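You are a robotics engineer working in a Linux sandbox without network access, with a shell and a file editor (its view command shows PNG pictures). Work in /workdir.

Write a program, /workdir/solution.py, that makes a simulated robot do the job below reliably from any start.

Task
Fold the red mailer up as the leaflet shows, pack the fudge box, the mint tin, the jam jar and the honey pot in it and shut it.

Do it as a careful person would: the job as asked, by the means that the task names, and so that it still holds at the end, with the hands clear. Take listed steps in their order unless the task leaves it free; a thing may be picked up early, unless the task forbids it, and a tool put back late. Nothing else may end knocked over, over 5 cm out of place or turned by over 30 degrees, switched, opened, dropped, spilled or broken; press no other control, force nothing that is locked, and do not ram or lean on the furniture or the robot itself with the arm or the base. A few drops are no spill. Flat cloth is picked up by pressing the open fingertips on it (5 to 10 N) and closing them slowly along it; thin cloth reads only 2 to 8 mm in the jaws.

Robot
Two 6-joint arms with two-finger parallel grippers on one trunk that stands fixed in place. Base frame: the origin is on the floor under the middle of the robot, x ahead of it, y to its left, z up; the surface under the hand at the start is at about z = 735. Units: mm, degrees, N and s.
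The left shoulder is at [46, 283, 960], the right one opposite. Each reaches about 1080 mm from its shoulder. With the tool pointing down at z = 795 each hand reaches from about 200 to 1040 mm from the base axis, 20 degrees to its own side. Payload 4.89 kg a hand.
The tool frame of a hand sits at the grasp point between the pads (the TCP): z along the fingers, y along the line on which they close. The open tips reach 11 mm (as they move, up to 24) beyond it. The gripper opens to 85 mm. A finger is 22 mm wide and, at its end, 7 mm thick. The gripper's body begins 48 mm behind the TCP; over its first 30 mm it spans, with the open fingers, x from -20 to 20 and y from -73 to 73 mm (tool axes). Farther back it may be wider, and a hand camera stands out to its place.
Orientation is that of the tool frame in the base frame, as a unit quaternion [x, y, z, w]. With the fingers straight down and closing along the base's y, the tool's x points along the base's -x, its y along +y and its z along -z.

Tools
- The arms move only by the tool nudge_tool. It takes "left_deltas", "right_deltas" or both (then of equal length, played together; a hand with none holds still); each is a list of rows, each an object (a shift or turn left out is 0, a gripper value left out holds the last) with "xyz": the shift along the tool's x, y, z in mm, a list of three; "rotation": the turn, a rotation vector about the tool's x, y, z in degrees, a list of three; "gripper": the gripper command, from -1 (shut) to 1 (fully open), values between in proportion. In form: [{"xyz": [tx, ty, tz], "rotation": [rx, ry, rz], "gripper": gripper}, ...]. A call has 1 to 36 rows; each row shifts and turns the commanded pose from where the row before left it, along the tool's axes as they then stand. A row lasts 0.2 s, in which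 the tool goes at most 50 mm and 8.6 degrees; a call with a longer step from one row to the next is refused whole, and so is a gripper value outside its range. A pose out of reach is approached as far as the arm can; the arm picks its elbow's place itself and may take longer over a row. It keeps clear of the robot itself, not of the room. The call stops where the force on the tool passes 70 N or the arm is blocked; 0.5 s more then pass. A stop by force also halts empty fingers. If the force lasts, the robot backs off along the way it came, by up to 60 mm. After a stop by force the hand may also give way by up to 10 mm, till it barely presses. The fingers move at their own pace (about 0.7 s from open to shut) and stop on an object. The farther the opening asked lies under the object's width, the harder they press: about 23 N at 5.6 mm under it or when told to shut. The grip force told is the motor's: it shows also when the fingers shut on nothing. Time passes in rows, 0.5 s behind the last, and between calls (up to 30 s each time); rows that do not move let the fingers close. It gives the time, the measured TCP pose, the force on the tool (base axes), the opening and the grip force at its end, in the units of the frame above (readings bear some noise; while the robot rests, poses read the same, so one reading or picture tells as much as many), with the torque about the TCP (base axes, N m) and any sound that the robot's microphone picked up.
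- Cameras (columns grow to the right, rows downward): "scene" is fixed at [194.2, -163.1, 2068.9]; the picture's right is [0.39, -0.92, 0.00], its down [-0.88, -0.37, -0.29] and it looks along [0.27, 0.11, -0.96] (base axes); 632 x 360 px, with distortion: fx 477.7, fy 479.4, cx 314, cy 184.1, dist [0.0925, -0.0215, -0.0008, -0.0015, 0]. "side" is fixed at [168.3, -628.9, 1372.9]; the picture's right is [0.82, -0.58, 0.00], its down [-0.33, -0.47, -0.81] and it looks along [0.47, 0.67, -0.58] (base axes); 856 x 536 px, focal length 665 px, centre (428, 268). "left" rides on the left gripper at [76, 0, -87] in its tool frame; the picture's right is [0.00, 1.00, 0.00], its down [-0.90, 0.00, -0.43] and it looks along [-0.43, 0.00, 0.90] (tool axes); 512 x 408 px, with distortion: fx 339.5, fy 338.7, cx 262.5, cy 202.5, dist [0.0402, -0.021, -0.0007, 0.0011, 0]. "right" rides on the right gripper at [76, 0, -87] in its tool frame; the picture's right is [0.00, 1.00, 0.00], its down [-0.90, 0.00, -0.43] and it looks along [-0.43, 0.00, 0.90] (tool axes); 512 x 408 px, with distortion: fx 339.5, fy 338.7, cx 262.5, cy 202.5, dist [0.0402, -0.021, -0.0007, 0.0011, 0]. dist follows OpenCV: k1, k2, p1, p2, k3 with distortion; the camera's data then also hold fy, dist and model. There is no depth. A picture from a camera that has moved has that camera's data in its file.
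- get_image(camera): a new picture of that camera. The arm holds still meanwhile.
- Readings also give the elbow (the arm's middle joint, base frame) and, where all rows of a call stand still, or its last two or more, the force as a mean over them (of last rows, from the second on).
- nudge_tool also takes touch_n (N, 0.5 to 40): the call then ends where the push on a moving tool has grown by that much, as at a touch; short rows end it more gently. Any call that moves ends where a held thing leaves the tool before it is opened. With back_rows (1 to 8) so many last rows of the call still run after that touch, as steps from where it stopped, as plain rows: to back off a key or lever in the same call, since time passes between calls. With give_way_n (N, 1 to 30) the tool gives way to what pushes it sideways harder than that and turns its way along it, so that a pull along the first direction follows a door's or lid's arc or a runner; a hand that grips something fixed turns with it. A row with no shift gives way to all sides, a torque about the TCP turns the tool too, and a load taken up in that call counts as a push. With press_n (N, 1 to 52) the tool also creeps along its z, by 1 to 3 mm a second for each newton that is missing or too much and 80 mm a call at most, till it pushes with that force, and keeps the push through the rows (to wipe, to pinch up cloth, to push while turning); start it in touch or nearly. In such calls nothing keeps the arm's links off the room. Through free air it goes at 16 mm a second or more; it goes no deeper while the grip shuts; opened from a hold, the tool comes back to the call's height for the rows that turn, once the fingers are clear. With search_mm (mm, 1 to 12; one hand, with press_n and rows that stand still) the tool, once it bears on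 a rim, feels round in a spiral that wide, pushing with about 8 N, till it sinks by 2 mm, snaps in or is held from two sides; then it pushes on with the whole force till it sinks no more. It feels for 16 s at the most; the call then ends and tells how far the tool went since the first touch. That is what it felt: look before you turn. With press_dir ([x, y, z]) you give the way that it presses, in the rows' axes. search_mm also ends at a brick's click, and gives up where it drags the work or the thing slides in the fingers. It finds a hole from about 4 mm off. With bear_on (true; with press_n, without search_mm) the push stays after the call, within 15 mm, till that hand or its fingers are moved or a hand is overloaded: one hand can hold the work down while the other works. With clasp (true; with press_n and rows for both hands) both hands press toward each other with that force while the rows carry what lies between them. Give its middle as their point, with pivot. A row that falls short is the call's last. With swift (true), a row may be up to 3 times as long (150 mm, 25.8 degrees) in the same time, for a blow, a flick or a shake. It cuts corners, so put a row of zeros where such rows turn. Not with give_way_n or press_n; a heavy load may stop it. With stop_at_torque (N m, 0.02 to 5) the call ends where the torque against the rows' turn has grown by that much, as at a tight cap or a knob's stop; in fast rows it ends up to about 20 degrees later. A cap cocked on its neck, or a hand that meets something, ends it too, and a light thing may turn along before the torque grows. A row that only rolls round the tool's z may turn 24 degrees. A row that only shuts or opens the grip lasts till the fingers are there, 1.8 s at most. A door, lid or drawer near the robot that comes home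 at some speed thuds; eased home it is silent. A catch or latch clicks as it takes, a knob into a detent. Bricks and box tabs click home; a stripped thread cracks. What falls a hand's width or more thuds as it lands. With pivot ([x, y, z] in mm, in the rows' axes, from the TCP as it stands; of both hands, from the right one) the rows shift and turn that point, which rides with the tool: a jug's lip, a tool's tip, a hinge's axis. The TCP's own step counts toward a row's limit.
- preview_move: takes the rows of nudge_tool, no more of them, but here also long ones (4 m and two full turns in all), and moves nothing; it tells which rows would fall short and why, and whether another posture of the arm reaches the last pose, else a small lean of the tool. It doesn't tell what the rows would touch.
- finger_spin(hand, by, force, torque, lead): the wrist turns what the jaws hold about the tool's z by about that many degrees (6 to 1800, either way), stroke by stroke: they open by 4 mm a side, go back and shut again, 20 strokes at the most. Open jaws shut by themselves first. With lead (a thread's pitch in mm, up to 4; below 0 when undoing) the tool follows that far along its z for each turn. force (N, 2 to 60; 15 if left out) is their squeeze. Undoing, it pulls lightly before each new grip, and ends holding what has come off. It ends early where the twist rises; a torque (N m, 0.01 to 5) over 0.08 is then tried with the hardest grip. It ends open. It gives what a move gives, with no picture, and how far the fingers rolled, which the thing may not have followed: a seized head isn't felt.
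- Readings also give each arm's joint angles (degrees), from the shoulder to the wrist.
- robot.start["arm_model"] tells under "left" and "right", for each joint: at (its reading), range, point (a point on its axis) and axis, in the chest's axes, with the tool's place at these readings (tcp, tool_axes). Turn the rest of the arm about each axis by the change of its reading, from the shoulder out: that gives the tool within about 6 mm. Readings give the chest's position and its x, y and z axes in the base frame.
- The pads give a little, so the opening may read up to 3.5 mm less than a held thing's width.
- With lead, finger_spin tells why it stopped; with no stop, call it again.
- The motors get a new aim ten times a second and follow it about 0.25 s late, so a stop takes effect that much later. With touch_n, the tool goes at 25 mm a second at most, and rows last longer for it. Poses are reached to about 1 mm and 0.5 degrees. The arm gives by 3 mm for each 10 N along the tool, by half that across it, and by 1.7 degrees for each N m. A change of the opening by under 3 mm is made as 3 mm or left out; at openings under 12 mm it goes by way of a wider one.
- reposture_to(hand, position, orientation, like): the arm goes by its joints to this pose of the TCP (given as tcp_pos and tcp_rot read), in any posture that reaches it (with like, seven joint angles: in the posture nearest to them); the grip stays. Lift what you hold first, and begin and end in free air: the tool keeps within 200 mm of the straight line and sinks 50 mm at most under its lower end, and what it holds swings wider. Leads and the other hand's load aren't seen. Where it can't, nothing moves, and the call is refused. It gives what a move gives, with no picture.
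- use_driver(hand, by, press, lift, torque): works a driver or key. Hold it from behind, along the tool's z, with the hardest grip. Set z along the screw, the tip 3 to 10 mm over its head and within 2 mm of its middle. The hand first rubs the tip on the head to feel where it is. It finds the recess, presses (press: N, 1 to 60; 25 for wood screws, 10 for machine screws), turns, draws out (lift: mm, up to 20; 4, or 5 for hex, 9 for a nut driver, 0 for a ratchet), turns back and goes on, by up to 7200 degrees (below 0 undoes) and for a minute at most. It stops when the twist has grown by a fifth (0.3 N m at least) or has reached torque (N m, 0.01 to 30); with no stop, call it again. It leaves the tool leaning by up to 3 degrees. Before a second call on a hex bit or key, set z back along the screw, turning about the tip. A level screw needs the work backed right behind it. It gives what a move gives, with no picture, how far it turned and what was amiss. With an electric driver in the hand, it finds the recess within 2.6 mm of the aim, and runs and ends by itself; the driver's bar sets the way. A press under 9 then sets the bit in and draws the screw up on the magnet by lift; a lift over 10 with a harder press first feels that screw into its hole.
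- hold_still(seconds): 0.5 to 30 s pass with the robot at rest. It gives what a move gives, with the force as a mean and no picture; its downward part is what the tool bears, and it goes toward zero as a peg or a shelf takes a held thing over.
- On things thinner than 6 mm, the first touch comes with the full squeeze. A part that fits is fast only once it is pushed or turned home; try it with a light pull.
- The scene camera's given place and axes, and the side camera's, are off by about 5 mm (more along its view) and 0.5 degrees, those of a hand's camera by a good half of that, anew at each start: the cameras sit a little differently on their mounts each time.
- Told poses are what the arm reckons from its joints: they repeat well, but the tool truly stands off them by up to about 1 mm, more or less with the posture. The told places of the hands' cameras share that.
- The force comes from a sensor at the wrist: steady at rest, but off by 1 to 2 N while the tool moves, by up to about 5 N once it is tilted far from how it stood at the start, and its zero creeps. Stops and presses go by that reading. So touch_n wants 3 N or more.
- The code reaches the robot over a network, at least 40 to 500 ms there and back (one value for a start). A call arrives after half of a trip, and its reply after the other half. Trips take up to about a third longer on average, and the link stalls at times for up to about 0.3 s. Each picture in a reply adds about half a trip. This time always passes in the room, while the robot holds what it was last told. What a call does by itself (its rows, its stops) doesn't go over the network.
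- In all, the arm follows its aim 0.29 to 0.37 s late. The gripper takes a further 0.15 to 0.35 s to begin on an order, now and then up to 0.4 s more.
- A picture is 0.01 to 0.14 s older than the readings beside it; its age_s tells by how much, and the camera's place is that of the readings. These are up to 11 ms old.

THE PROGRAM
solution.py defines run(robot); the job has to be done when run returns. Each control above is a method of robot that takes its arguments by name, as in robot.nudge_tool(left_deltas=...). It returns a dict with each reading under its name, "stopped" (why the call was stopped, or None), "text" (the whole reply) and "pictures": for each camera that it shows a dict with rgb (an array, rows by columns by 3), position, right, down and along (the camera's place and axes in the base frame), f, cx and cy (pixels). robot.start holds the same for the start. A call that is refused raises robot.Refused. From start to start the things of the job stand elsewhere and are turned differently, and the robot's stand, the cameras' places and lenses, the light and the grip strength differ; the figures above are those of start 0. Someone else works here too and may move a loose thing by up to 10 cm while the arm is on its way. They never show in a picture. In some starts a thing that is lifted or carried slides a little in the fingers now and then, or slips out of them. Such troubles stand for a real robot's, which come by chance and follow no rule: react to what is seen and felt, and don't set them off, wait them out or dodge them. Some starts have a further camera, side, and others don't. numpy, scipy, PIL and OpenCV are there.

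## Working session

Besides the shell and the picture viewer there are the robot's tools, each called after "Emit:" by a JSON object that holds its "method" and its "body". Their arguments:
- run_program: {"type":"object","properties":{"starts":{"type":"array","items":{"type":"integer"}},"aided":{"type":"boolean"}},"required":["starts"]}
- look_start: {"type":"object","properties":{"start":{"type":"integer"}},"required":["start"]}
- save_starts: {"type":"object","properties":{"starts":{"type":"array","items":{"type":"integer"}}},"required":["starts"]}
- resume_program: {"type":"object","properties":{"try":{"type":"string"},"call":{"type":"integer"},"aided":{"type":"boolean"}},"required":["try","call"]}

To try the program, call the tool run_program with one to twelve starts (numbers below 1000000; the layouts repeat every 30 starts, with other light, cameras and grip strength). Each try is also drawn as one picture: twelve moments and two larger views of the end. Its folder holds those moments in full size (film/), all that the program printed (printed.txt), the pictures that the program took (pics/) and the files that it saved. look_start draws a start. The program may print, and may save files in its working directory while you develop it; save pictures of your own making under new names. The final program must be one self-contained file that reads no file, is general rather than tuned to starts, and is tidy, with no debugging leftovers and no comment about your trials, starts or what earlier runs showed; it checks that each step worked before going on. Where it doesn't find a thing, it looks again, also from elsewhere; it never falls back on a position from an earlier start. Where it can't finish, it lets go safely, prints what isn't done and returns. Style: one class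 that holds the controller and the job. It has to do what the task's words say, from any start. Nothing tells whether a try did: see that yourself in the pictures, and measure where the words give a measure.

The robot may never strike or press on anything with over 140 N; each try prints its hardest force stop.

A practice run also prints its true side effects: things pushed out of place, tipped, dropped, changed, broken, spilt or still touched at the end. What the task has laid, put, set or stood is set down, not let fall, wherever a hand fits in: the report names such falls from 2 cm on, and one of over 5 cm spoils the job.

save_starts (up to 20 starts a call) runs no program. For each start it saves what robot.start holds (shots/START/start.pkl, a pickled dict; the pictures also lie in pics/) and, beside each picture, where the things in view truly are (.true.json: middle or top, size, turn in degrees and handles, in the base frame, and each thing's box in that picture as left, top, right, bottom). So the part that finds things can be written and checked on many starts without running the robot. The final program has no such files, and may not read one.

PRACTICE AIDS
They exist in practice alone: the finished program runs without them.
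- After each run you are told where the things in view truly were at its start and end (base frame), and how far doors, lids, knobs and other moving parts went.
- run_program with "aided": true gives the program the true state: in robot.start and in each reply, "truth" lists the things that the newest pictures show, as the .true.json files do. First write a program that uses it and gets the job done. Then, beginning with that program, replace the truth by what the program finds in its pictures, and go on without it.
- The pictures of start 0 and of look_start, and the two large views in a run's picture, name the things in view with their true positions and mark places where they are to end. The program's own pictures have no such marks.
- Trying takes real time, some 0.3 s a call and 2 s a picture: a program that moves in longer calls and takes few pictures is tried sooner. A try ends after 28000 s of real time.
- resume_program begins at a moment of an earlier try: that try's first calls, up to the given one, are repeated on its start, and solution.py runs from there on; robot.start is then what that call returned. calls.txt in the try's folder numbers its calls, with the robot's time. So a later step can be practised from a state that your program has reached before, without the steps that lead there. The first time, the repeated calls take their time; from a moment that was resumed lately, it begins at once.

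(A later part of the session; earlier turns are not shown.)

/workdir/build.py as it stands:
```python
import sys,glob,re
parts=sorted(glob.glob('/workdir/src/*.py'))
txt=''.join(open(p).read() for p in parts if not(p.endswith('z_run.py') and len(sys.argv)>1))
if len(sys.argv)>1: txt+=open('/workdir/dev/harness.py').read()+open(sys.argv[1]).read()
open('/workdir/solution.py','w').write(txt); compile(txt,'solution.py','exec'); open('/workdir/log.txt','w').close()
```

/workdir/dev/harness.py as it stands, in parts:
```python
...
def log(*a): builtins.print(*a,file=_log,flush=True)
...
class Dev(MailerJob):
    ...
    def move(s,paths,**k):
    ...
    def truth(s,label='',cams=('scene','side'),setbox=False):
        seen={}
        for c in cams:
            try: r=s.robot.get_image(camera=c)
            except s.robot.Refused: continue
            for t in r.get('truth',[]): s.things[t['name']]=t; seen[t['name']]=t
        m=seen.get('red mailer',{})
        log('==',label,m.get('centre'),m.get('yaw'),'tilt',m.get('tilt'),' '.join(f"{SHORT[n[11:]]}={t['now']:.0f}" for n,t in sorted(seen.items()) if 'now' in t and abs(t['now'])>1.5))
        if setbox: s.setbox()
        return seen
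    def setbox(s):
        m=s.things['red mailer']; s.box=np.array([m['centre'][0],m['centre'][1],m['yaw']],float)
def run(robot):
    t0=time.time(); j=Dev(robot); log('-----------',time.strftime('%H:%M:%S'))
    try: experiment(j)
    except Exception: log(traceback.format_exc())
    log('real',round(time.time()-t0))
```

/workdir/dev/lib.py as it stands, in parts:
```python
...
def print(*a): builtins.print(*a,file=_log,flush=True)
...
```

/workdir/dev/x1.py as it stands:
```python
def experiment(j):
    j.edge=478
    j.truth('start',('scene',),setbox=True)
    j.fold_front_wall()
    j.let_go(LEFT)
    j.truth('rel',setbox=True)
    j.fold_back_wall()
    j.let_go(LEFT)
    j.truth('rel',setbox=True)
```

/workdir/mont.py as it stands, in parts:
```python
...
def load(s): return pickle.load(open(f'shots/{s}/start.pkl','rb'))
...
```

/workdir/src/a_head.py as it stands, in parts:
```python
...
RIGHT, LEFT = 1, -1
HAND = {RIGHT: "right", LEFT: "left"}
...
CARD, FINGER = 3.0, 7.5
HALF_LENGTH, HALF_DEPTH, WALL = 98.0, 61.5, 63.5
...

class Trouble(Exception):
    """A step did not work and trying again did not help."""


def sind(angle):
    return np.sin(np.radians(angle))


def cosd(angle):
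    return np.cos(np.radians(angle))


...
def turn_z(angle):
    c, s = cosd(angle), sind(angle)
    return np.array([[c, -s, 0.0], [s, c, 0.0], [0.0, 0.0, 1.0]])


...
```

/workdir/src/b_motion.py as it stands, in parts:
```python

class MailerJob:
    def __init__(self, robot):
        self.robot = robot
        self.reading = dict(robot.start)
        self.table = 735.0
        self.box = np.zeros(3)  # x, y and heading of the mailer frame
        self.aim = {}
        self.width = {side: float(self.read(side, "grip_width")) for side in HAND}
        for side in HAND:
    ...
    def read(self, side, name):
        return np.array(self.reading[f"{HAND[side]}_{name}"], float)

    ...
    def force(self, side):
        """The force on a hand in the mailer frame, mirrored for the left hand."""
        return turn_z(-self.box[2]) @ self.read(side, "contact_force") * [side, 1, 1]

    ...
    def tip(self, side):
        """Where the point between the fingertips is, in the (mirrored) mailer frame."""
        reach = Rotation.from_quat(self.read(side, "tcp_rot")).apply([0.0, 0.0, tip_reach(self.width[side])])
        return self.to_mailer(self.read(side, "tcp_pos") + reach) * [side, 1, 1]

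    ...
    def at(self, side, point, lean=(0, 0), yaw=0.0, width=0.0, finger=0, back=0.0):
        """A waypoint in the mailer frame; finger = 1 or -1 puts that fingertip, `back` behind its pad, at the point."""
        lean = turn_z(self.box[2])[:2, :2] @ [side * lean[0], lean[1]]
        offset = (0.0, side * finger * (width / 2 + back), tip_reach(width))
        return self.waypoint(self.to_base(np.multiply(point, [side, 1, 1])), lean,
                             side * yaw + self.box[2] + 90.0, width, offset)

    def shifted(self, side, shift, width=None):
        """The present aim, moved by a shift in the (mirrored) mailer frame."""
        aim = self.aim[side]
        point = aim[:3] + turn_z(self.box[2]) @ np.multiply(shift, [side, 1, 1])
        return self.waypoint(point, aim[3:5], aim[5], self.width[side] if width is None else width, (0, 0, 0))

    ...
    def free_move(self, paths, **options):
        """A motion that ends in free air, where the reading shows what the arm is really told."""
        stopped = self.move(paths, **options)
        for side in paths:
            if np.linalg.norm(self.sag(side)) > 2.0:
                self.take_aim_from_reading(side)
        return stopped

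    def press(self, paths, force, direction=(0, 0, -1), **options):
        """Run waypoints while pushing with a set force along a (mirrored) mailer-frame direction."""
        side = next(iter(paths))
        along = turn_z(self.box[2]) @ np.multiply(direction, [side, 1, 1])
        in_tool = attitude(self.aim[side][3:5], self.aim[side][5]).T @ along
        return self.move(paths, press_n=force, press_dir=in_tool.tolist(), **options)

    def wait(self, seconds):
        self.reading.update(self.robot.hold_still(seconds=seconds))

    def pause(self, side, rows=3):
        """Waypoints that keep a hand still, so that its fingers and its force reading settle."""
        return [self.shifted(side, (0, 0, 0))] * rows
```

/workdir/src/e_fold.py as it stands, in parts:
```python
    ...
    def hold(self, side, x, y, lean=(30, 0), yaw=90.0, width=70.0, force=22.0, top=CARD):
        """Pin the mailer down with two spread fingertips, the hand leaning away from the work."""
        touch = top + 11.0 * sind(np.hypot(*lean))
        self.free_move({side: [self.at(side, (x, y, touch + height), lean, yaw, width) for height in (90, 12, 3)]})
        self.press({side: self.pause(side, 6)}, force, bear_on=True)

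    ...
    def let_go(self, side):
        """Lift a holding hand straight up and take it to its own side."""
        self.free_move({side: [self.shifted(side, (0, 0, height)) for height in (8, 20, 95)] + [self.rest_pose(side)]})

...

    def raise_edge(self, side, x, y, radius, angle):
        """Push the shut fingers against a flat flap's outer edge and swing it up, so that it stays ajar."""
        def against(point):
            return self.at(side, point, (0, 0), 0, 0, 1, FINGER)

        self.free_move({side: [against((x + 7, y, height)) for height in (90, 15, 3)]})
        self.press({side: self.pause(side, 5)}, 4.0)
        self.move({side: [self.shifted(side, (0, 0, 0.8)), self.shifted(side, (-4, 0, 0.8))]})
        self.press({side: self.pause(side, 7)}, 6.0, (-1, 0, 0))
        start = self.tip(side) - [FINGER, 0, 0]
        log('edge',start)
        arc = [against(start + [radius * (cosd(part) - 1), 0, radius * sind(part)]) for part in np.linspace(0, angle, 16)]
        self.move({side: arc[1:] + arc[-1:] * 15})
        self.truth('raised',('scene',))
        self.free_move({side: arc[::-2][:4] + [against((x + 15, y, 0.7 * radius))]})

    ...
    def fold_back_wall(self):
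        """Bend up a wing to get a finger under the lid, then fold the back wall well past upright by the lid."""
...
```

Emit:
{"method": "resume_program", "body": {"try": "019_start23", "call": 30, "aided": true}}

```text
start 23: the program ran to its end; ended at 139 s after 50 calls; force stops 0; side effects: none; picture: runs/027_start23/film.png
truly, at the start (base frame, mm): red mailer middle [612.0, -38.0, 736.0], turned -102.0 degrees; fudge box middle [820.0, -294.0, 746.0], turned 84.0 degrees; red mailer inside top [616.0, -39.0, 738.0], turned -102.0 degrees; mint tin middle [570.0, -405.0, 747.0], turned -159.0 degrees; jam jar middle [611.0, 277.0, 753.0], turned 24.0 degrees; honey pot middle [839.0, 176.0, 753.0], turned 43.0 degrees; red mailer left inner wall middle [653.0, 157.0, 736.0], turned to 0.0 degrees (shut 90.0, open 0.0); red mailer left wall top middle [646.0, 123.0, 736.0], turned to 0.0 degrees (shut 90.0, open 0.0); red mailer left front ear middle [548.0, 101.0, 736.0], turned to -0.0 degrees (shut 90.0, open 0.0); red mailer left outer wall middle [639.0, 89.0, 736.0], turned to 0.0 degrees (shut 90.0, open 0.0); red mailer right inner wall middle [570.0, -233.0, 736.0], turned to 0.0 degrees (shut 90.0, open 0.0); red mailer right wall top middle [577.0, -199.0, 736.0], turned to 0.0 degrees (shut 90.0, open 0.0); red mailer right outer wall middle [584.0, -165.0, 736.0], turned to 0.0 degrees (shut 90.0, open 0.0); red mailer left back ear middle [727.0, 63.0, 736.0], turned to 0.0 degrees (shut 90.0, open 0.0); red mailer right back ear middle [676.0, -177.0, 736.0], turned to 0.0 degrees (shut 90.0, open 0.0); red mailer right front ear middle [496.0, -138.0, 736.0], turned to -0.0 degrees (shut 90.0, open 0.0)
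truly, at the end (base frame, mm): red mailer middle [586.0, -1.0, 736.0], turned -89.0 degrees; fudge box middle [820.0, -294.0, 746.0], turned 84.0 degrees; red mailer inside top [590.0, -1.0, 738.0], turned -89.0 degrees; mint tin middle [570.0, -405.0, 747.0], turned -159.0 degrees; jam jar middle [611.0, 277.0, 753.0], turned 24.0 degrees; honey pot middle [839.0, 176.0, 753.0], turned 43.0 degrees; red mailer left inner wall middle [581.0, 198.0, 737.0], turned to 0.1 degrees (shut 90.0, open 0.0); red mailer left front ear middle [518.0, 119.0, 766.0], turned to -0.5 degrees (shut 90.0, open 0.0); red mailer left wall top middle [582.0, 163.0, 737.0], turned to -0.1 degrees (shut 90.0, open 0.0); red mailer left outer wall middle [583.0, 129.0, 737.0], turned to 0.0 degrees (shut 90.0, open 0.0); red mailer right inner wall middle [591.0, -201.0, 737.0], turned to -0.0 degrees (shut 90.0, open 0.0); red mailer left back ear middle [675.0, 123.0, 737.0], turned to 0.1 degrees (shut 90.0, open 0.0); red mailer right wall top middle [591.0, -166.0, 737.0], turned to -0.0 degrees (shut 90.0, open 0.0); red mailer right outer wall middle [590.0, -131.0, 737.0], turned to 0.0 degrees (shut 90.0, open 0.0); red mailer right back ear middle [681.0, -121.0, 737.0], turned to 0.1 degrees (shut 90.0, open 0.0); red mailer right front ear middle [524.0, -125.0, 766.0], turned to -0.5 degrees (shut 90.0, open 0.0)
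truly, parts that move: red mailer left inner wall turns from 90 (shut) to 0 (open) degrees: 0 at the start, 0 to 0.2 on the way, 0.1 at the end; red mailer left wall top turns from 90 (shut) to 0 (open) degrees: 0 at the start, -0.1 to 0 on the way, -0.1 at the end; red mailer left front ear turns from 90 (shut) to 0 (open) degrees: -0 at the start, -14.6 to -0 on the way, -0.5 at the end; red mailer left outer wall turns from 90 (shut) to 0 (open) degrees: 0 at the start, 0 to 0.3 on the way, 0 at the end; red mailer right inner wall turns from 90 (shut) to 0 (open) degrees: 0 at the start, 0 to 0 on the way, -0 at the end; red mailer right wall top turns from 90 (shut) to 0 (open) degrees: 0 at the start, 0 to 0 on the way, -0 at the end; red mailer right outer wall turns from 90 (shut) to 0 (open) degrees: 0 at the start, 0 to 0 on the way, 0 at the end; red mailer left back ear turns from 90 (shut) to 0 (open) degrees: 0 at the start, 0 to 0.1 on the way, 0.1 at the end
```

```bash
cd /workdir && tail -n +12 log.txt
```

```text
t62.5 R tip[208.7 -10.7 151.4] e[-1.2 -0.7 1.3] F[-1.  0. -0.5] w70.4 
t66.5 L tip[210. -10. 149.4] e[-0. -0. -0.7] F[-0.1 0.3 -0.1] w62.3 
== rel [586.0, -2.0, 737.0] -89.0 tilt 0 FW=83
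t69.9 L tip[20.4 190.  11.1] e[0.4 -0.1 -0.6] F[-0.3 1. -0.7] w70.4 
t71.8 L tip[20.5 190.8  6.6] e[-0. 0. 0.] F[-1.1 -3. 21.9] w72.5 
t74.5 R tip[154.3 193.6  4.6] e[-1.2 -0.9 1.6] F[0.  0.1 -0.1] w0.0 
t76.3 R tip[154.6 193.9 -0.2] e[0. 0. 0.] F[-0.2 -0.2 5. ] w0.0 
t77.4 R tip[150.9 193.8 -0. ] e[0.2 -0. -0.6] F[2.1 0.6 3.4] w0.0 
t79.6 R tip[146.1 193.5 -0.3] e[0. 0. 0.] F[2.7 0.8 4.2] w0.0 
edge [138.6 193.5  -0.3]
t86.3 R tip[114.1 193.6 47.1] e[0.1 0.2 -1.9] F[-0.2 0.6 -0.4] w0.0 
== raised [586.0, -2.0, 737.0] -89.0 tilt 0 
t89.1 R tip[162.7 195.  35.4] e[-0.7 0.6 -2.4] F[-0.5 0. -0.4] w0.0 
t93.5 R tip[160.1 195.3  9.9] e[0.1 0.6 -0. ] F[-0.8 0.3 -0.4] w0.0 
t95.9 L tip[20.2 190. 101.1] e[0.1 -0.9 0.1] F[-0.  0.7 -1.5] w70.4 
t98.2 L tip[45.2 -0.4 12.3] e[0.1 -0.4 -0.1] F[0.5 0.6 0.1] w50.5 
t100.2 L tip[45.4 0.6 7.8] e[-0. 0. 0.] F[-1.4 -2.6 28.7] w52.1 
== wing rel [586.0, -2.0, 736.0] -89.0 tilt 0 FW=83
t105.2 R tip[72. 167.7 80.4] e[0. -0.1 -0.3] F[0.1 0.8 -0.3] w0.0 
== 42 [586.0, -1.0, 736.0] -89.0 tilt 0 FW=83
t107.3 R tip[54.8 96. 128.5] e[-0.2 0.6 -0.5] F[0.5 1. 0.5] w0.0 
== 80 [586.0, -1.0, 736.0] -89.0 tilt 0 FW=83
t109.4 R tip[55.7 183.2 56.8] e[0.7 0.9 -0.2] F[-0.9 0.6 0.1] w0.0 
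t111.7 L tip[45.3  0.3 102.5] e[0.1 -0.4 0. ] F[-0.6 1.1 -1.5] w50.5 
t113.8 L tip[194.6 -5.8 12. ] e[-0.4 -0.8 0.3] F[-0.3 0.1 0. ] w70.4 
t115.7 L tip[194.7 -5.2  7.1] e[-0. 0. 0.] F[-1.9 -3.2 21.9] w72.5 
== rel [586.0, -1.0, 737.0] -89.0 tilt 0 
t118.9 R tip[39. -32.3 93.9] e[-1.  0.8 0. ] F[-0.8 0.  0.2] w0.0 
== 140 [586.0, -1.0, 737.0] -89.0 tilt 0 FW=83
t120.5 R tip[38.5 -41.7 82.8] e[-1.4 0.8 -0.7] F[-0.3 0.1 -0.3] w0.0 
== 146 [586.0, -1.0, 737.0] -89.0 tilt 0 FW=83
t134.2 R tip[260.  59.3 168.8] e[-0. -0.7 -1.2] F[-1.  0.1 -0.6] w0.0 
t138.1 L tip[210.2 -10.2 149.7] e[0.2 -0.3 -0.4] F[-0.9 0.9 -0.7] w70.4 
== rel [586.0, -1.0, 736.0] -89.0 tilt 0 
real 169
```

```bash
cd /workdir && python3 - <<'E'
import json,glob,numpy as np
acc={}
for s in range(30):
    th={}
    for f in glob.glob(f'shots/{s}/pics/*.true.json'):
        for t in json.load(open(f))['things']: th[t['name']]=t
    m=th['red mailer']; a=np.radians(m['yaw']); R=np.array([[np.cos(a),np.sin(a)],[-np.sin(a),np.cos(a)]])
    for n,t in th.items():
        if 'now' in t:
            acc.setdefault(n,[]).append(np.r_[R@(np.array(t['pivot'][:2])-m['centre'][:2]),t['pivot'][2],R@(np.array(t['centre'][:2])-m['centre'][:2]),t['centre'][2],R@t['axis'][:2]])
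np.set_printoptions(suppress=True,precision=2,linewidth=200)
for n,v in sorted(acc.items()): print(f'{n:32}',len(v),np.mean(v,0))
E
```

```text
red mailer back wall             14 [ -0.06  61.4  736.    -0.17  92.99 736.     1.     0.  ]
red mailer front wall            17 [  0.   -61.51 736.06   0.07 -92.73 736.06  -1.    -0.  ]
red mailer left back ear         20 [ -94.98   93.51  736.   -122.46   91.43  736.     -0.      1.  ]
red mailer left front ear        18 [ -94.89  -93.89  736.06 -122.2   -91.88  736.06   -0.      1.  ]
red mailer left inner wall       23 [-167.99   -0.37  736.   -199.05   -0.34  736.     -0.      1.  ]
red mailer left lid wing         17 [ -87.27  182.56  736.   -110.67  185.2   736.     -0.      1.  ]
red mailer left outer wall       20 [ -98.2    -0.16  736.   -129.96   -0.27  736.     -0.      1.  ]
red mailer left wall top         23 [-161.12   -0.4   736.   -164.8    -0.23  736.     -0.      1.  ]
red mailer lid                   15 [ -0.43 124.57 736.    -0.42 184.48 736.     1.     0.  ]
red mailer right back ear        17 [ 94.74  93.7  736.   122.26  91.82 736.     0.    -1.  ]
red mailer right front ear       18 [ 94.91 -93.71 736.   122.35 -91.68 736.    -0.    -1.  ]
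red mailer right inner wall      22 [168.14   0.25 736.   199.32   0.21 736.     0.    -1.  ]
red mailer right lid wing        16 [ 86.63 182.71 736.   110.09 185.52 736.     0.    -1.  ]
red mailer right outer wall      23 [ 98.24   0.18 736.   130.02   0.23 736.     0.    -1.  ]
red mailer right wall top        23 [161.4    0.24 736.   164.93   0.27 736.     0.    -1.  ]
red mailer tuck flap             13 [ -0.29 244.03 736.    -0.42 272.05 736.     1.     0.  ]
```

```bash
cd /workdir && python3 - <<'E'
p='src/a_head.py'; s=open(p).read()
s=s.replace('''class Trouble(Exception):''','''def symmetric(half):
    return half + [(-x, y) for x, y in half[::-1]]


# Panel: its parent, a point on its crease, the direction in which it leaves the crease, and its outline.
PANELS = {
    "base": (None, None, None, symmetric([(98.2, -61.5), (98.2, 61.5)])),
    "front": ("base", (0, -61.5), (0, -1), symmetric([(0, -115), (7, -118), (10, -125), (95, -125), (95, -61.5)])),
    "back": ("base", (0, 61.5), (0, 1), symmetric([(95, 61.5), (95, 124.5)])),
    "lid": ("back", (0, 124.5), (0, 1), symmetric([(87, 124.5), (87, 244)])),
    "tuck": ("lid", (0, 244), (0, 1), symmetric([(82.5, 244), (82.5, 281), (80, 291), (73, 298.5), (63, 301)])),
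}
SIDE_PANELS = {
    "front ear": ("front", 95.0, [(95, -64), (150, -64), (152.5, -67), (152.5, -106), (127, -121), (95, -123)]),
    "back ear": ("back", 95.0, [(95, 123), (127, 121), (152.5, 106), (152.5, 67), (150, 64), (95, 64)]),
    "wing": ("lid", 87.0, [(87, 237), (141, 218), (141, 177), (130, 162), (115, 143), (100, 130), (87, 127)]),
    "outer": ("base", 98.2, [(98.2, 63), (161.3, 63), (161.3, -63), (98.2, -63)]),
    "top": ("outer", 161.3, [(161.3, 58.5), (168.1, 58.5), (168.1, -58.5), (161.3, -58.5)]),
    "inner": ("top", 168.1, [(168.1, 58.5), (229.5, 56), (229.5, -56), (168.1, -58.5)]),
}
PANELS.update({(name, side): ((parent, side) if parent in SIDE_PANELS else parent, (side * crease, 0), (side, 0),
                              [(side * x, y) for x, y in outline[::side]])
               for name, (parent, crease, outline) in SIDE_PANELS.items() for side in HAND})


class Trouble(Exception):''')
s=s.replace('''class MailerJob:''','''def panel_frames(angles):
    """For each panel, the rotation and shift that take its points on the flat blank to where the folds put them."""
    frames = {"base": (np.eye(3), np.zeros(3))}
    for name, (parent, crease, outward, _) in PANELS.items():
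        if parent:
            axis = np.cross([*outward, 0.0], [0.0, 0.0, 1.0])
            fold = Rotation.from_rotvec(axis * np.radians(angles.get(name, 0.0))).as_matrix()
            pivot = np.array([*crease, CARD / 2])
            turn, shift = frames[parent]
            frames[name] = (turn @ fold, turn @ (pivot - fold @ pivot) + shift)
    return frames


class MailerJob:''')
open(p,'w').write(s)
p='dev/harness.py'; s=open(p).read()
s=s.replace("        if setbox: s.setbox()\n","        if setbox: s.setbox(seen)\n")
s=s[:s.index('    def setbox(s)')]+'''    def setbox(s,seen):
        ang={KEY[n[11:]]:t['now'] for n,t in seen.items() if 'now' in t}; fr=panel_frames(ang); A=[];B=[]
        for n,t in seen.items():
            if n=='red mailer': A.append((0,0)); B.append(t['centre'][:2])
            if 'now' not in t: continue
            k=KEY[n[11:]]; par=PANELS[k][0]; ok=True; q=par
            while q!='base': ok&=q in ang and abs(ang[q])<1; q=PANELS[q][0]
            if not ok or (isinstance(k,tuple) and k[0] not in('outer','top','inner')): continue
            A.append(PANELS[k][1]); B.append(t['pivot'][:2])
            if abs(ang[k])<1: A.append(np.add(PANELS[k][1],np.multiply(PANELS[k][2],MID[k if isinstance(k,str) else k[0]]))); B.append(t['centre'][:2])
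        if len(A)<3: log('!! no box'); return
        A=np.array(A,float);B=np.array(B,float); a=A-A.mean(0); b=B-B.mean(0)
        h=np.degrees(np.arctan2((a[:,0]*b[:,1]-a[:,1]*b[:,0]).sum(),(a*b).sum()))
        s.box=np.r_[B.mean(0)-turn_z(h)[:2,:2]@A.mean(0),h]; log('   box',s.box,len(A))
    def relocate(s): s.truth('locate',setbox=True)
MID={'front':31.3,'back':31.5,'lid':60,'tuck':28,'outer':31.8,'top':3.6,'inner':31.1}
KEY={'front wall':'front','back wall':'back','lid':'lid','tuck flap':'tuck'}
for _d,_n in HAND.items(): KEY.update({f'{_n} {a}':(b,_d) for a,b in(('lid wing','wing'),('front ear',)*2,('back ear',)*2,('outer wall','outer'),('wall top','top'),('inner wall','inner'))})
'''+s[s.index('def run(robot)'):]
open(p,'w').write(s)
p='src/e_fold.py'; s=open(p).read()
s=s.replace('''        self.move({side: [self.shifted(side, (0, 0, 0.8)), self.shifted(side, (-4, 0, 0.8))]})
        self.press({side: self.pause(side, 7)}, 6.0, (-1, 0, 0))
''','''        self.move({side: [self.shifted(side, (0, 0, 1.7)), self.shifted(side, (-3, 0, 1.7))]})
        while self.force(side)[0] < 5.0:
            if self.tip(side)[0] - FINGER < x - 10:
                raise Trouble("the finger found no edge")
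            self.press({side: self.pause(side, 6)}, 6.0, (-1, 0, 0))
''')
open(p,'w').write(s)
open('dev/x1.py','w').write('''def experiment(j):
    j.edge=478
    j.relocate()
    j.fold_back_wall()
    j.let_go(LEFT)
    j.relocate()
''')
E
python3 build.py dev/x1.py; cat runs/027_start23/calls.txt | sed -n 28,50p
```

```text
28 31.3 s nudge_tool
29 31.5 s get_image
30 33.1 s nudge_tool
31 33.2 s get_image
32 37.9 s nudge_tool
33 41.0 s nudge_tool
34 43.0 s nudge_tool
35 44.5 s nudge_tool
36 46.0 s nudge_tool
37 48.4 s nudge_tool
38 52.1 s nudge_tool
39 58.8 s hold_still
40 62.5 s nudge_tool
41 63.7 s nudge_tool
42 66.5 s nudge_tool
43 66.6 s get_image
44 66.8 s get_image
45 69.9 s nudge_tool
46 71.8 s nudge_tool
47 74.5 s nudge_tool
48 76.3 s nudge_tool
49 77.4 s nudge_tool
50 79.6 s nudge_tool
```

Emit:
{"method": "resume_program", "body": {"try": "027_start23", "call": 42, "aided": true}}

```text
start 23: the program ran to its end; ended at 67 s after 2 calls; force stops 0; side effects: none; picture: runs/028_start23/film.png
truly, at the start (base frame, mm): red mailer middle [612.0, -38.0, 736.0], turned -102.0 degrees; fudge box middle [820.0, -294.0, 746.0], turned 84.0 degrees; red mailer inside top [616.0, -39.0, 738.0], turned -102.0 degrees; mint tin middle [570.0, -405.0, 747.0], turned -159.0 degrees; jam jar middle [611.0, 277.0, 753.0], turned 24.0 degrees; honey pot middle [839.0, 176.0, 753.0], turned 43.0 degrees; red mailer left inner wall middle [653.0, 157.0, 736.0], turned to 0.0 degrees (shut 90.0, open 0.0); red mailer left wall top middle [646.0, 123.0, 736.0], turned to 0.0 degrees (shut 90.0, open 0.0); red mailer left front ear middle [548.0, 101.0, 736.0], turned to -0.0 degrees (shut 90.0, open 0.0); red mailer left outer wall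 middle [639.0, 89.0, 736.0], turned to 0.0 degrees (shut 90.0, open 0.0); red mailer right inner wall middle [570.0, -233.0, 736.0], turned to 0.0 degrees (shut 90.0, open 0.0); red mailer right wall top middle [577.0, -199.0, 736.0], turned to 0.0 degrees (shut 90.0, open 0.0); red mailer right outer wall middle [584.0, -165.0, 736.0], turned to 0.0 degrees (shut 90.0, open 0.0); red mailer left back ear middle [727.0, 63.0, 736.0], turned to 0.0 degrees (shut 90.0, open 0.0); red mailer right back ear middle [676.0, -177.0, 736.0], turned to 0.0 degrees (shut 90.0, open 0.0); red mailer right front ear middle [496.0, -138.0, 736.0], turned to -0.0 degrees (shut 90.0, open 0.0)
truly, at the end (base frame, mm): red mailer middle [586.0, -2.0, 737.0], turned -89.0 degrees; fudge box middle [820.0, -294.0, 746.0], turned 84.0 degrees; red mailer inside top [590.0, -2.0, 738.0], turned -89.0 degrees; mint tin middle [570.0, -405.0, 747.0], turned -159.0 degrees; jam jar middle [611.0, 277.0, 753.0], turned 24.0 degrees; honey pot middle [839.0, 176.0, 753.0], turned 43.0 degrees; red mailer right inner wall middle [590.0, -201.0, 737.0], turned to 0.0 degrees (shut 90.0, open 0.0); red mailer left inner wall middle [581.0, 197.0, 737.0], turned to 0.0 degrees (shut 90.0, open 0.0); red mailer right front ear middle [523.0, -126.0, 766.0], turned to -0.6 degrees (shut 90.0, open 0.0); red mailer right wall top middle [589.0, -167.0, 736.0], turned to 0.0 degrees (shut 90.0, open 0.0); red mailer left wall top middle [582.0, 163.0, 737.0], turned to -0.0 degrees (shut 90.0, open 0.0); red mailer left front ear middle [518.0, 119.0, 766.0], turned to -0.6 degrees (shut 90.0, open 0.0); red mailer right outer wall middle [589.0, -132.0, 737.0], turned to -0.0 degrees (shut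 90.0, open 0.0); red mailer left outer wall middle [583.0, 128.0, 737.0], turned to 0.1 degrees (shut 90.0, open 0.0); red mailer left back ear middle [675.0, 123.0, 737.0], turned to 0.1 degrees (shut 90.0, open 0.0); red mailer right back ear middle [680.0, -122.0, 737.0], turned to 0.1 degrees (shut 90.0, open 0.0)
truly, parts that move: red mailer left inner wall turns from 90 (shut) to 0 (open) degrees: 0 at the start, 0 to 0 on the way, 0 at the end; red mailer left wall top turns from 90 (shut) to 0 (open) degrees: 0 at the start, 0 to 0 on the way, -0 at the end; red mailer left front ear turns from 90 (shut) to 0 (open) degrees: -0 at the start, -14.6 to -0 on the way, -0.6 at the end; red mailer left outer wall turns from 90 (shut) to 0 (open) degrees: 0 at the start, 0 to 0.3 on the way, 0.1 at the end; red mailer right inner wall turns from 90 (shut) to 0 (open) degrees: 0 at the start, 0 to 0 on the way, 0 at the end; red mailer right wall top turns from 90 (shut) to 0 (open) degrees: 0 at the start, 0 to 0 on the way, 0 at the end; red mailer right outer wall turns from 90 (shut) to 0 (open) degrees: 0 at the start, 0 to 0 on the way, -0 at the end; red mailer left back ear turns from 90 (shut) to 0 (open) degrees: 0 at the start, 0 to 0.1 on the way, 0.1 at the end
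```

```bash
cd /workdir && cat log.txt
```

```text
----------- 08:25:27
== locate [586.0, -2.0, 737.0] -89.0 tilt 0 FW=83
Traceback (most recent call last):
  File "solution.py", line 417, in run
    try: experiment(j)
         ~~~~~~~~~~^^^
  File "solution.py", line 422, in experiment
    j.relocate()
    ~~~~~~~~~~^^
  File "solution.py", line 411, in relocate
    def relocate(s): s.truth('locate',setbox=True)
                     ~~~~~~~^^^^^^^^^^^^^^^^^^^^^^
  File "solution.py", line 395, in truth
    if setbox: s.setbox(seen)
               ~~~~~~~~^^^^^^
  File "solution.py", line 398, in setbox
    ang={KEY[n[11:]]:t['now'] for n,t in seen.items() if 'now' in t}; fr=panel_frames(ang); A=[];B=[]
                                                                         ^^^^^^^^^^^^
NameError: name 'panel_frames' is not defined

real 2
```

```bash
cd /workdir && tail -5 src/a_head.py | cat -A | cut -c1-80; head -3 src/b_motion.py; cat >> src/a_head.py <<'E'
def panel_frames(angles):
    """For each panel, the rotation and shift that take its points on the flat blank to where the folds put them."""
    frames = {"base": (np.eye(3), np.zeros(3))}
    for name, (parent, crease, outward, _) in PANELS.items():
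        if parent:
            axis = np.cross([*outward, 0.0], [0.0, 0.0, 1.0])
            fold = Rotation.from_rotvec(axis * np.radians(angles.get(name, 0.0))).as_matrix()
            pivot = np.array([*crease, CARD / 2])
            turn, shift = frames[parent]
            frames[name] = (turn @ fold, turn @ (pivot - fold @ pivot) + shift)
    return frames


E
python3 build.py dev/x1.py;  python3 -c "
exec(open('/workdir/solution.py').read()); print(panel_frames({'back':90,('outer',1):90})[('top',1)])"
```

```text
$
def tip_reach(width):$
    """How far the fingertips stand beyond the TCP at this opening."""$
    return np.sqrt(57.5 ** 2 - (width / 2 - 5.5) ** 2) - 33.0$
$

class MailerJob:
    def __init__(self, robot):
(array([[ 0.,  0., -1.],
       [ 0.,  1.,  0.],
       [ 1.,  0.,  0.]]), array([ 99.7,   0. , -96.7]))
```

Emit:
{"method": "resume_program", "body": {"try": "027_start23", "call": 42, "aided": true}}

```text
start 23: the program ran to its end; ended at 139 s after 38 calls; force stops 0; side effects: none; picture: runs/029_start23/film.png
truly, at the start (base frame, mm): red mailer middle [612.0, -38.0, 736.0], turned -102.0 degrees; fudge box middle [820.0, -294.0, 746.0], turned 84.0 degrees; red mailer inside top [616.0, -39.0, 738.0], turned -102.0 degrees; mint tin middle [570.0, -405.0, 747.0], turned -159.0 degrees; jam jar middle [611.0, 277.0, 753.0], turned 24.0 degrees; honey pot middle [839.0, 176.0, 753.0], turned 43.0 degrees; red mailer left inner wall middle [653.0, 157.0, 736.0], turned to 0.0 degrees (shut 90.0, open 0.0); red mailer left wall top middle [646.0, 123.0, 736.0], turned to 0.0 degrees (shut 90.0, open 0.0); red mailer left front ear middle [548.0, 101.0, 736.0], turned to -0.0 degrees (shut 90.0, open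 0.0); red mailer left outer wall middle [639.0, 89.0, 736.0], turned to 0.0 degrees (shut 90.0, open 0.0); red mailer right inner wall middle [570.0, -233.0, 736.0], turned to 0.0 degrees (shut 90.0, open 0.0); red mailer right wall top middle [577.0, -199.0, 736.0], turned to 0.0 degrees (shut 90.0, open 0.0); red mailer right outer wall middle [584.0, -165.0, 736.0], turned to 0.0 degrees (shut 90.0, open 0.0); red mailer left back ear middle [727.0, 63.0, 736.0], turned to 0.0 degrees (shut 90.0, open 0.0); red mailer right back ear middle [676.0, -177.0, 736.0], turned to 0.0 degrees (shut 90.0, open 0.0); red mailer right front ear middle [496.0, -138.0, 736.0], turned to -0.0 degrees (shut 90.0, open 0.0)
truly, at the end (base frame, mm): red mailer middle [587.0, -1.0, 737.0], turned -88.0 degrees; fudge box middle [820.0, -294.0, 746.0], turned 84.0 degrees; red mailer inside top [591.0, -1.0, 738.0], turned -88.0 degrees; mint tin middle [570.0, -405.0, 747.0], turned -159.0 degrees; jam jar middle [611.0, 277.0, 753.0], turned 24.0 degrees; honey pot middle [839.0, 176.0, 753.0], turned 43.0 degrees; red mailer left inner wall middle [580.0, 198.0, 736.0], turned to 0.1 degrees (shut 90.0, open 0.0); red mailer left front ear middle [518.0, 119.0, 766.0], turned to -0.5 degrees (shut 90.0, open 0.0); red mailer left wall top middle [582.0, 164.0, 737.0], turned to -0.1 degrees (shut 90.0, open 0.0); red mailer left outer wall middle [583.0, 129.0, 737.0], turned to 0.0 degrees (shut 90.0, open 0.0); red mailer right inner wall middle [594.0, -200.0, 737.0], turned to -0.0 degrees (shut 90.0, open 0.0); red mailer left back ear middle [675.0, 124.0, 737.0], turned to 0.1 degrees (shut 90.0, open 0.0); red mailer right wall top middle [593.0, -166.0, 737.0], turned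 to 0.0 degrees (shut 90.0, open 0.0); red mailer right outer wall middle [592.0, -131.0, 737.0], turned to 0.0 degrees (shut 90.0, open 0.0); red mailer right back ear middle [683.0, -120.0, 737.0], turned to 0.1 degrees (shut 90.0, open 0.0); red mailer right front ear middle [526.0, -126.0, 766.0], turned to -0.5 degrees (shut 90.0, open 0.0)
truly, parts that move: red mailer left inner wall turns from 90 (shut) to 0 (open) degrees: 0 at the start, 0 to 0.2 on the way, 0.1 at the end; red mailer left wall top turns from 90 (shut) to 0 (open) degrees: 0 at the start, -0.1 to 0 on the way, -0.1 at the end; red mailer left front ear turns from 90 (shut) to 0 (open) degrees: -0 at the start, -0.6 to -0 on the way, -0.5 at the end; red mailer left outer wall turns from 90 (shut) to 0 (open) degrees: 0 at the start, 0 to 0.1 on the way, 0 at the end; red mailer right inner wall turns from 90 (shut) to 0 (open) degrees: 0 at the start, 0 to 0 on the way, -0 at the end; red mailer right wall top turns from 90 (shut) to 0 (open) degrees: 0 at the start, 0 to 0 on the way, 0 at the end; red mailer right outer wall turns from 90 (shut) to 0 (open) degrees: 0 at the start, 0 to 0 on the way, 0 at the end; red mailer left back ear turns from 90 (shut) to 0 (open) degrees: 0 at the start, 0 to 0.1 on the way, 0.1 at the end
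```

```bash
cd /workdir && cat log.txt
```

```text
----------- 08:26:05
== locate [586.0, -2.0, 737.0] -89.0 tilt 0 
   box [585.7  -1.9 -88.8] 13
t69.9 L tip[19.1 189.2 11.9] e[-1. -0.8 0.3] F[-0.1 1. -0.3] w70.4 
t71.8 L tip[18.9 190.  6.7] e[-0. 0. 0.] F[-1.1 -2.7 21.9] w72.5 
t74.6 R tip[155.8 194.1  3.3] e[0.3 -0.3 0.3] F[-0.2 0.2 0.1] w0.0 
t76.3 R tip[155.5 194.1 -0.3] e[0. 0. 0.] F[-0.9 -2.4 5.4] w0.0 
t77.4 R tip[152.7 194.  -0.2] e[0.1 -0.1 -1.6] F[0.9 -0.  1.9] w0.0 
t79.4 R tip[146.7 194.  -0.4] e[0. 0. 0.] F[5.1 0.6 0.8] w0.0 
edge [139.2 194.   -0.4]
t86.2 R tip[113.5 194.  49.7] e[-1.  0.1 0.8] F[3.1 0.5 2.4] w0.0 
== raised [586.0, -2.0, 737.0] -89.0 tilt 0 rW=66
t88.1 R tip[161.9 194.6 36.9] e[-1.4 0.2 -0.9] F[0.  0.1 -0.4] w0.0 
t92.5 R tip[158.1 195.1  9.7] e[-1.8 0.6 -0.2] F[-1.2 0.3 0.1] w0.0 
t94.8 L tip[18.8 189.9 101. ] e[0.2 -0.2 -0.2] F[-0.  0.4 -1.8] w70.4 
t97.2 L tip[45.4 -0. 12.2] e[0.3 -0. -0.2] F[-0.5 1.1 -1.2] w50.5 
t99.1 L tip[45.2 0.4 7.9] e[-0. 0. 0.] F[-1.2 -3.1 26.9] w52.1 
== wing rel [586.0, -2.0, 736.0] -89.0 tilt 0 FW=83 rW=35
t105.0 R tip[70.9 168.1 80.1] e[-1.1 0.3 -0.7] F[-0.2 0.8 -0.1] w0.0 
== 42 [587.0, -1.0, 736.0] -88.0 tilt 0 FW=83 rW=47
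t107.3 R tip[53.9 95.9 128.2] e[-1.1 0.5 -0.9] F[0.3 1.3 0.6] w0.0 
== 80 [587.0, -1.0, 736.0] -88.0 tilt 0 FW=83 rW=47
t109.2 R tip[53.3 183.  55.7] e[-1.7 0.9 -1.4] F[-0.9 0.6 0.2] w0.0 
t111.5 L tip[44.7  0.7 102.5] e[-0.3 0.2 -0.2] F[-0.4 1.2 -1.3] w50.5 
t113.6 L tip[195.5 -5.3 11. ] e[0.4 -0.3 -0.6] F[-0.4 -0. -0.7] w70.4 
t115.5 L tip[195.4 -4.8  7. ] e[-0. 0. 0.] F[-1.4 -1.8 22.7] w72.5 
== rel [587.0, -1.0, 737.0] -88.0 tilt 0 rW=47
t118.8 R tip[39.2 -33.3 93.3] e[-0.8 -0.1 -0.6] F[-0.7 0.2 -0.1] w0.0 
== 140 [587.0, -1.0, 737.0] -88.0 tilt 0 FW=83
t120.4 R tip[39.7 -42.3 83.2] e[-0.3 0.3 -0.3] F[-1.3 0.3 -0.3] w0.0 
== 146 [587.0, -1.0, 737.0] -88.0 tilt 0 FW=83
t134.2 R tip[259.3 58.8 169.7] e[-0.8 -1.3 -0.3] F[-0.6 0.6 -0.2] w0.0 
t138.3 L tip[210.4 -9.9 149.7] e[0.4 0.1 -0.2] F[-0.6 0.8 -0.6] w69.8 
== locate [587.0, -1.0, 737.0] -88.0 tilt 0 
   box [587.4  -1.  -88. ] 13
real 96
```

```bash
cd /workdir && sed -n 52,62p runs/029_start23/calls.txt; cat > dev/x2.py <<'E'
def experiment(j):
    j.edge=478; j.box=np.array([585.7,-1.9,-88.8])
    radius=133.
    def behind(angle, x,lean):
        point = (x, HALF_DEPTH + radius * cosd(angle) + 8 * sind(angle), radius * sind(angle) - 8 * cosd(angle))
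        return j.at(RIGHT, point, (lean,0), 0)
    j.move({RIGHT:[behind(9,160,60)]})
    for a,x in ((7,130),(7,112),(7,104),(10,104),(14,104),(18,102),(22,96),(26,88),(32,78)):
        j.move({RIGHT:[behind(a,x,60)]*3},step=8)
        j.truth(f'{a} {x}',('scene','right') if a in(10,22) else ('scene',))
E
python3 build.py dev/x2.py;  python3 dev/fake.py "j.move({1:[j.at(1,(160,194,10),(0,0),0),j.at(1,(104,194,10),(60,0),0)]})" 275 490
```

```text
52 86.3 s get_image
53 88.1 s nudge_tool
54 92.5 s nudge_tool
55 93.9 s nudge_tool
56 94.8 s nudge_tool
57 97.2 s nudge_tool
58 99.1 s nudge_tool
59 99.3 s get_image
60 105.0 s nudge_tool
61 105.1 s get_image
62 107.3 s nudge_tool
edge 275.0
   [] {'left trunk x': 154, 'right trunk x': 154}
   [] {'right table': 6}
  robot time 6
edge 490.0
   [] {'right table': 6}
  robot time 6
```

Emit:
{"method": "resume_program", "body": {"try": "029_start23", "call": 59, "aided": true}}

```text
start 23: the program ran to its end; ended at 119 s after 21 calls; force stops 0; side effects: gift box is still touched; picture: runs/030_start23/film.png
truly, at the start (base frame, mm): red mailer middle [612.0, -38.0, 736.0], turned -102.0 degrees; fudge box middle [820.0, -294.0, 746.0], turned 84.0 degrees; red mailer inside top [616.0, -39.0, 738.0], turned -102.0 degrees; mint tin middle [570.0, -405.0, 747.0], turned -159.0 degrees; jam jar middle [611.0, 277.0, 753.0], turned 24.0 degrees; honey pot middle [839.0, 176.0, 753.0], turned 43.0 degrees; red mailer left inner wall middle [653.0, 157.0, 736.0], turned to 0.0 degrees (shut 90.0, open 0.0); red mailer left wall top middle [646.0, 123.0, 736.0], turned to 0.0 degrees (shut 90.0, open 0.0); red mailer left front ear middle [548.0, 101.0, 736.0], turned to -0.0 degrees (shut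 90.0, open 0.0); red mailer left outer wall middle [639.0, 89.0, 736.0], turned to 0.0 degrees (shut 90.0, open 0.0); red mailer right inner wall middle [570.0, -233.0, 736.0], turned to 0.0 degrees (shut 90.0, open 0.0); red mailer right wall top middle [577.0, -199.0, 736.0], turned to 0.0 degrees (shut 90.0, open 0.0); red mailer right outer wall middle [584.0, -165.0, 736.0], turned to 0.0 degrees (shut 90.0, open 0.0); red mailer left back ear middle [727.0, 63.0, 736.0], turned to 0.0 degrees (shut 90.0, open 0.0); red mailer right back ear middle [676.0, -177.0, 736.0], turned to 0.0 degrees (shut 90.0, open 0.0); red mailer right front ear middle [496.0, -138.0, 736.0], turned to -0.0 degrees (shut 90.0, open 0.0)
truly, at the end (base frame, mm): red mailer middle [587.0, -1.0, 736.0], turned -88.0 degrees; fudge box middle [820.0, -294.0, 746.0], turned 84.0 degrees; red mailer inside top [591.0, -1.0, 738.0], turned -88.0 degrees; mint tin middle [570.0, -405.0, 747.0], turned -159.0 degrees; jam jar middle [611.0, 277.0, 753.0], turned 24.0 degrees; honey pot middle [839.0, 176.0, 753.0], turned 43.0 degrees; red mailer right lid wing middle [776.0, -97.0, 754.0], turned to 48.7 degrees (shut 90.0, open 0.0); red mailer left outer wall middle [583.0, 129.0, 737.0], turned to 0.1 degrees (shut 90.0, open 0.0); red mailer front wall middle [522.0, -3.0, 767.0], turned to 82.9 degrees (shut 90.0, open 0.0); red mailer left front ear middle [517.0, 119.0, 766.0], turned to -0.6 degrees (shut 90.0, open 0.0); red mailer left wall top middle [581.0, 164.0, 737.0], turned to -0.0 degrees (shut 90.0, open 0.0); red mailer back wall middle [680.0, 2.0, 736.0], turned to 0.0 degrees (shut 90.0, open 0.0); red mailer right back ear middle [683.0, -120.0, 737.0], turned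 to 0.1 degrees (shut 90.0, open 0.0); red mailer left back ear middle [674.0, 125.0, 737.0], turned to 0.1 degrees (shut 90.0, open 0.0); red mailer lid middle [772.0, 6.0, 737.0], turned to -0.0 degrees (shut 90.0, open 0.0); red mailer left inner wall middle [580.0, 198.0, 737.0], turned to 0.0 degrees (shut 90.0, open 0.0)
truly, parts that move: red mailer left inner wall turns from 90 (shut) to 0 (open) degrees: 0 at the start, 0 to 0 on the way, 0 at the end; red mailer left wall top turns from 90 (shut) to 0 (open) degrees: 0 at the start, 0 to 0 on the way, -0 at the end; red mailer left front ear turns from 90 (shut) to 0 (open) degrees: -0 at the start, -0.6 to -0 on the way, -0.6 at the end; red mailer left outer wall turns from 90 (shut) to 0 (open) degrees: 0 at the start, 0 to 0.1 on the way, 0.1 at the end; red mailer right inner wall turns from 90 (shut) to 0 (open) degrees: 0 at the start, 0 to 0 on the way, 0 at the end; red mailer right wall top turns from 90 (shut) to 0 (open) degrees: 0 at the start, 0 to 0 on the way, 0 at the end; red mailer right outer wall turns from 90 (shut) to 0 (open) degrees: 0 at the start, 0 to 0 on the way, -0 at the end; red mailer left back ear turns from 90 (shut) to 0 (open) degrees: 0 at the start, 0 to 0.1 on the way, 0.1 at the end
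```

```bash
cd /workdir && cat log.txt; ls runs/030_start23/pics
```

```text
----------- 08:29:10
t102.5 R tip[159.9 194.  12.9] e[-0.1 -0.3 0.1] F[-1.7 0.1 -0.5] w0.0 
t104.4 R tip[130.4 194.7  8.7] e[0.2 0.1 0.7] F[-0.4 -0.1 3.3] w0.0 
== 7 130 [586.0, -2.0, 736.0] -89.0 tilt 0 FW=83 rW=35
t106.4 R tip[112.7 194.6  8.6] e[0.5 0.1 0.6] F[0.9 0.5 2.9] w0.0 
== 7 112 [586.0, -2.0, 736.0] -89.0 tilt 0 FW=83 rW=41
t107.9 R tip[104.9 194.5  8.4] e[0.7 -0.1 0.5] F[2.7 0. 3.6] w0.0 
== 7 104 [586.0, -2.0, 736.0] -89.0 tilt 0 FW=83 rW=48
t109.5 R tip[103.8 193.5 14.6] e[-0.2 -0.4 -0.5] F[-0.8 0.2 -1.7] w0.0 
== 10 104 [586.0, -2.0, 736.0] -89.0 tilt 0 BW=3 FW=83 rW=50
t111.5 R tip[104.3 192.6 23.5] e[0.3 0. -0.8] F[-0.2 0. -1.5] w0.0 
== 14 104 [586.0, -2.0, 736.0] -89.0 tilt 0 BW=6 FW=83 LID=2 rW=51
t113.2 R tip[102.4 190.8 32.3] e[0.3 0.3 -1.1] F[-0.3 -0.8 -2.5] w0.0 
== 18 102 [586.0, -2.0, 736.0] -89.0 tilt 0 BW=8 FW=83 LID=3 rW=57
t115.0 R tip[96.5 188.1 41.6] e[0.5 0.2 -0.7] F[1.1 0.7 -2.1] w0.0 
== 22 96 [586.0, -2.0, 736.0] -88.0 tilt 0 BW=10 FW=83 LID=4 rW=70
t116.9 R tip[89.1 185.1 49.7] e[1.  0.5 -1.3] F[2.3 0.7 -2.8] w0.0 
== 26 88 [587.0, -1.0, 736.0] -88.0 tilt 0 BW=13 FW=83 LID=6 rW=86
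t118.8 R tip[77.8 179.2 63.1] e[-0.2 0.6 -0.5] F[-1.1 0.1 -0.7] w0.0 
== 32 78 [587.0, -1.0, 736.0] -88.0 tilt 0 FW=83 rW=49
real 32
077_scene.json
077_scene.png
080_scene.json
080_scene.png
082_scene.json
082_scene.png
084_scene.json
084_scene.png
086_scene.json
086_scene.png
087_right.json
087_right.png
089_scene.json
089_scene.png
091_scene.json
091_scene.png
093_scene.json
093_scene.png
094_right.json
094_right.png
096_scene.json
096_scene.png
098_scene.json
098_scene.png
```

```bash
cd /workdir && python3 - <<'E'
p='/workdir/src/e_fold.py'; s=open(p).read()
s=s[:s.index('    def raise_edge(self')]
s+='''    def against(self, side, point, lean=(0, 0)):
        """The back of the inner one of the shut fingertips at a point."""
        return self.at(side, point, lean, 0, 0, 1, FINGER)

    def catch_edge(self, side, x, y, force):
        """Feel for the table beside a flat flap, then push the fingertips against its edge; returns that point."""
        self.free_move({side: [self.against(side, (x + 7, y, height)) for height in (90, 15, 3)]})
        self.press({side: self.pause(side, 5)}, 4.0)
        self.move({side: [self.shifted(side, (0, 0, 1.7)), self.shifted(side, (-3, 0, 1.7))]})
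        while self.force(side)[0] < force - 1.0:
            if self.tip(side)[0] - FINGER < x - 10:
                raise Trouble("the finger found no edge")
            self.press({side: self.pause(side, 6)}, force, (-1, 0, 0))
        return self.tip(side) - [FINGER, 0, 0]

    def lift_off(self, side):
        self.free_move({side: [self.shifted(side, (0, 0, height)) for height in (8, 20, 95)]})

    def fold_back_wall(self):
        """Raise the lid by its side edge, then fold the back wall well past upright by pushing behind the lid."""
        def beside(angle, x, radius=208.0):
            point = (x, HALF_DEPTH + radius * cosd(angle), edge[2] + radius * sind(angle))
            return self.against(RIGHT, point, (np.interp(angle, [15, 70], [0, 12]), 0))

        def behind(angle, x, radius=120.0):
            lean = (np.interp(angle, [30, 70, 140], [45, 35, 25]), np.interp(angle, [30, 60, 100, 140], [30, 35, 30, 5]))
            point = (x, HALF_DEPTH + radius * cosd(angle) + 11 * sind(angle), radius * sind(angle) - 11 * cosd(angle))
            return self.at(RIGHT, point, lean, -90)

        self.hold(LEFT, 40, 0, (35, 0), 90, 52, force=42)
        edge = self.catch_edge(RIGHT, 82.5, HALF_DEPTH + 208, 4.5)
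        for part in ((2,4,8,12,16),(20,25,30,35,40),(45,50,55,60),(65,70,75,80,85)):
            self.move({RIGHT: [beside(angle, edge[0] - angle / 30) for angle in part]})
            self.truth(str(part[-1]),('scene',))
        self.wait(1.5)
        self.free_move({RIGHT: [beside(angle, edge[0]) for angle in range(75, 54, -10)] + [beside(50, 130), behind(30, 190)]})
        self.lift_off(LEFT)
        self.hold(LEFT, 195, -5, (30, 0), 90, 70)
        self.truth('rel',('scene',))
        self.move({RIGHT: [behind(30, 100), behind(30, 50)] + [behind(angle, 40) for angle in range(40, 141, 10)]})
        self.truth('140',('scene',))
        self.move({RIGHT: [behind(146, 40)]*3})
        self.wait(6.0)
        self.truth('146')
        self.free_move({RIGHT: [behind(angle, 40) for angle in range(140, 59, -10)] + [behind(55, 220), self.at(RIGHT,(260,60,170),(10,0),0)]})
'''
open(p,'w').write(s)
E
python3 build.py dev/x1.py; python3 dev/fake.py "j.force=lambda s:np.ones(3)*9; j.fold_back_wall(); j.let_go(LEFT)" 275 490
```

```text
edge 275.0
   [] {'left trunk x': 154, 'right trunk x': 154}
   ['hold:278', 'fold_back_wall:338'] {'left trunk x': 161}
   ['hold:278', 'fold_back_wall:346'] {'left trunk x': 154, 'left j3': 12}
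   ['hold:279', 'fold_back_wall:346'] {'left j3': 12}
   ['let_go:286'] {'left j3': 12, 'left trunk x': 148}
  robot time 54
edge 490.0
  robot time 54
```

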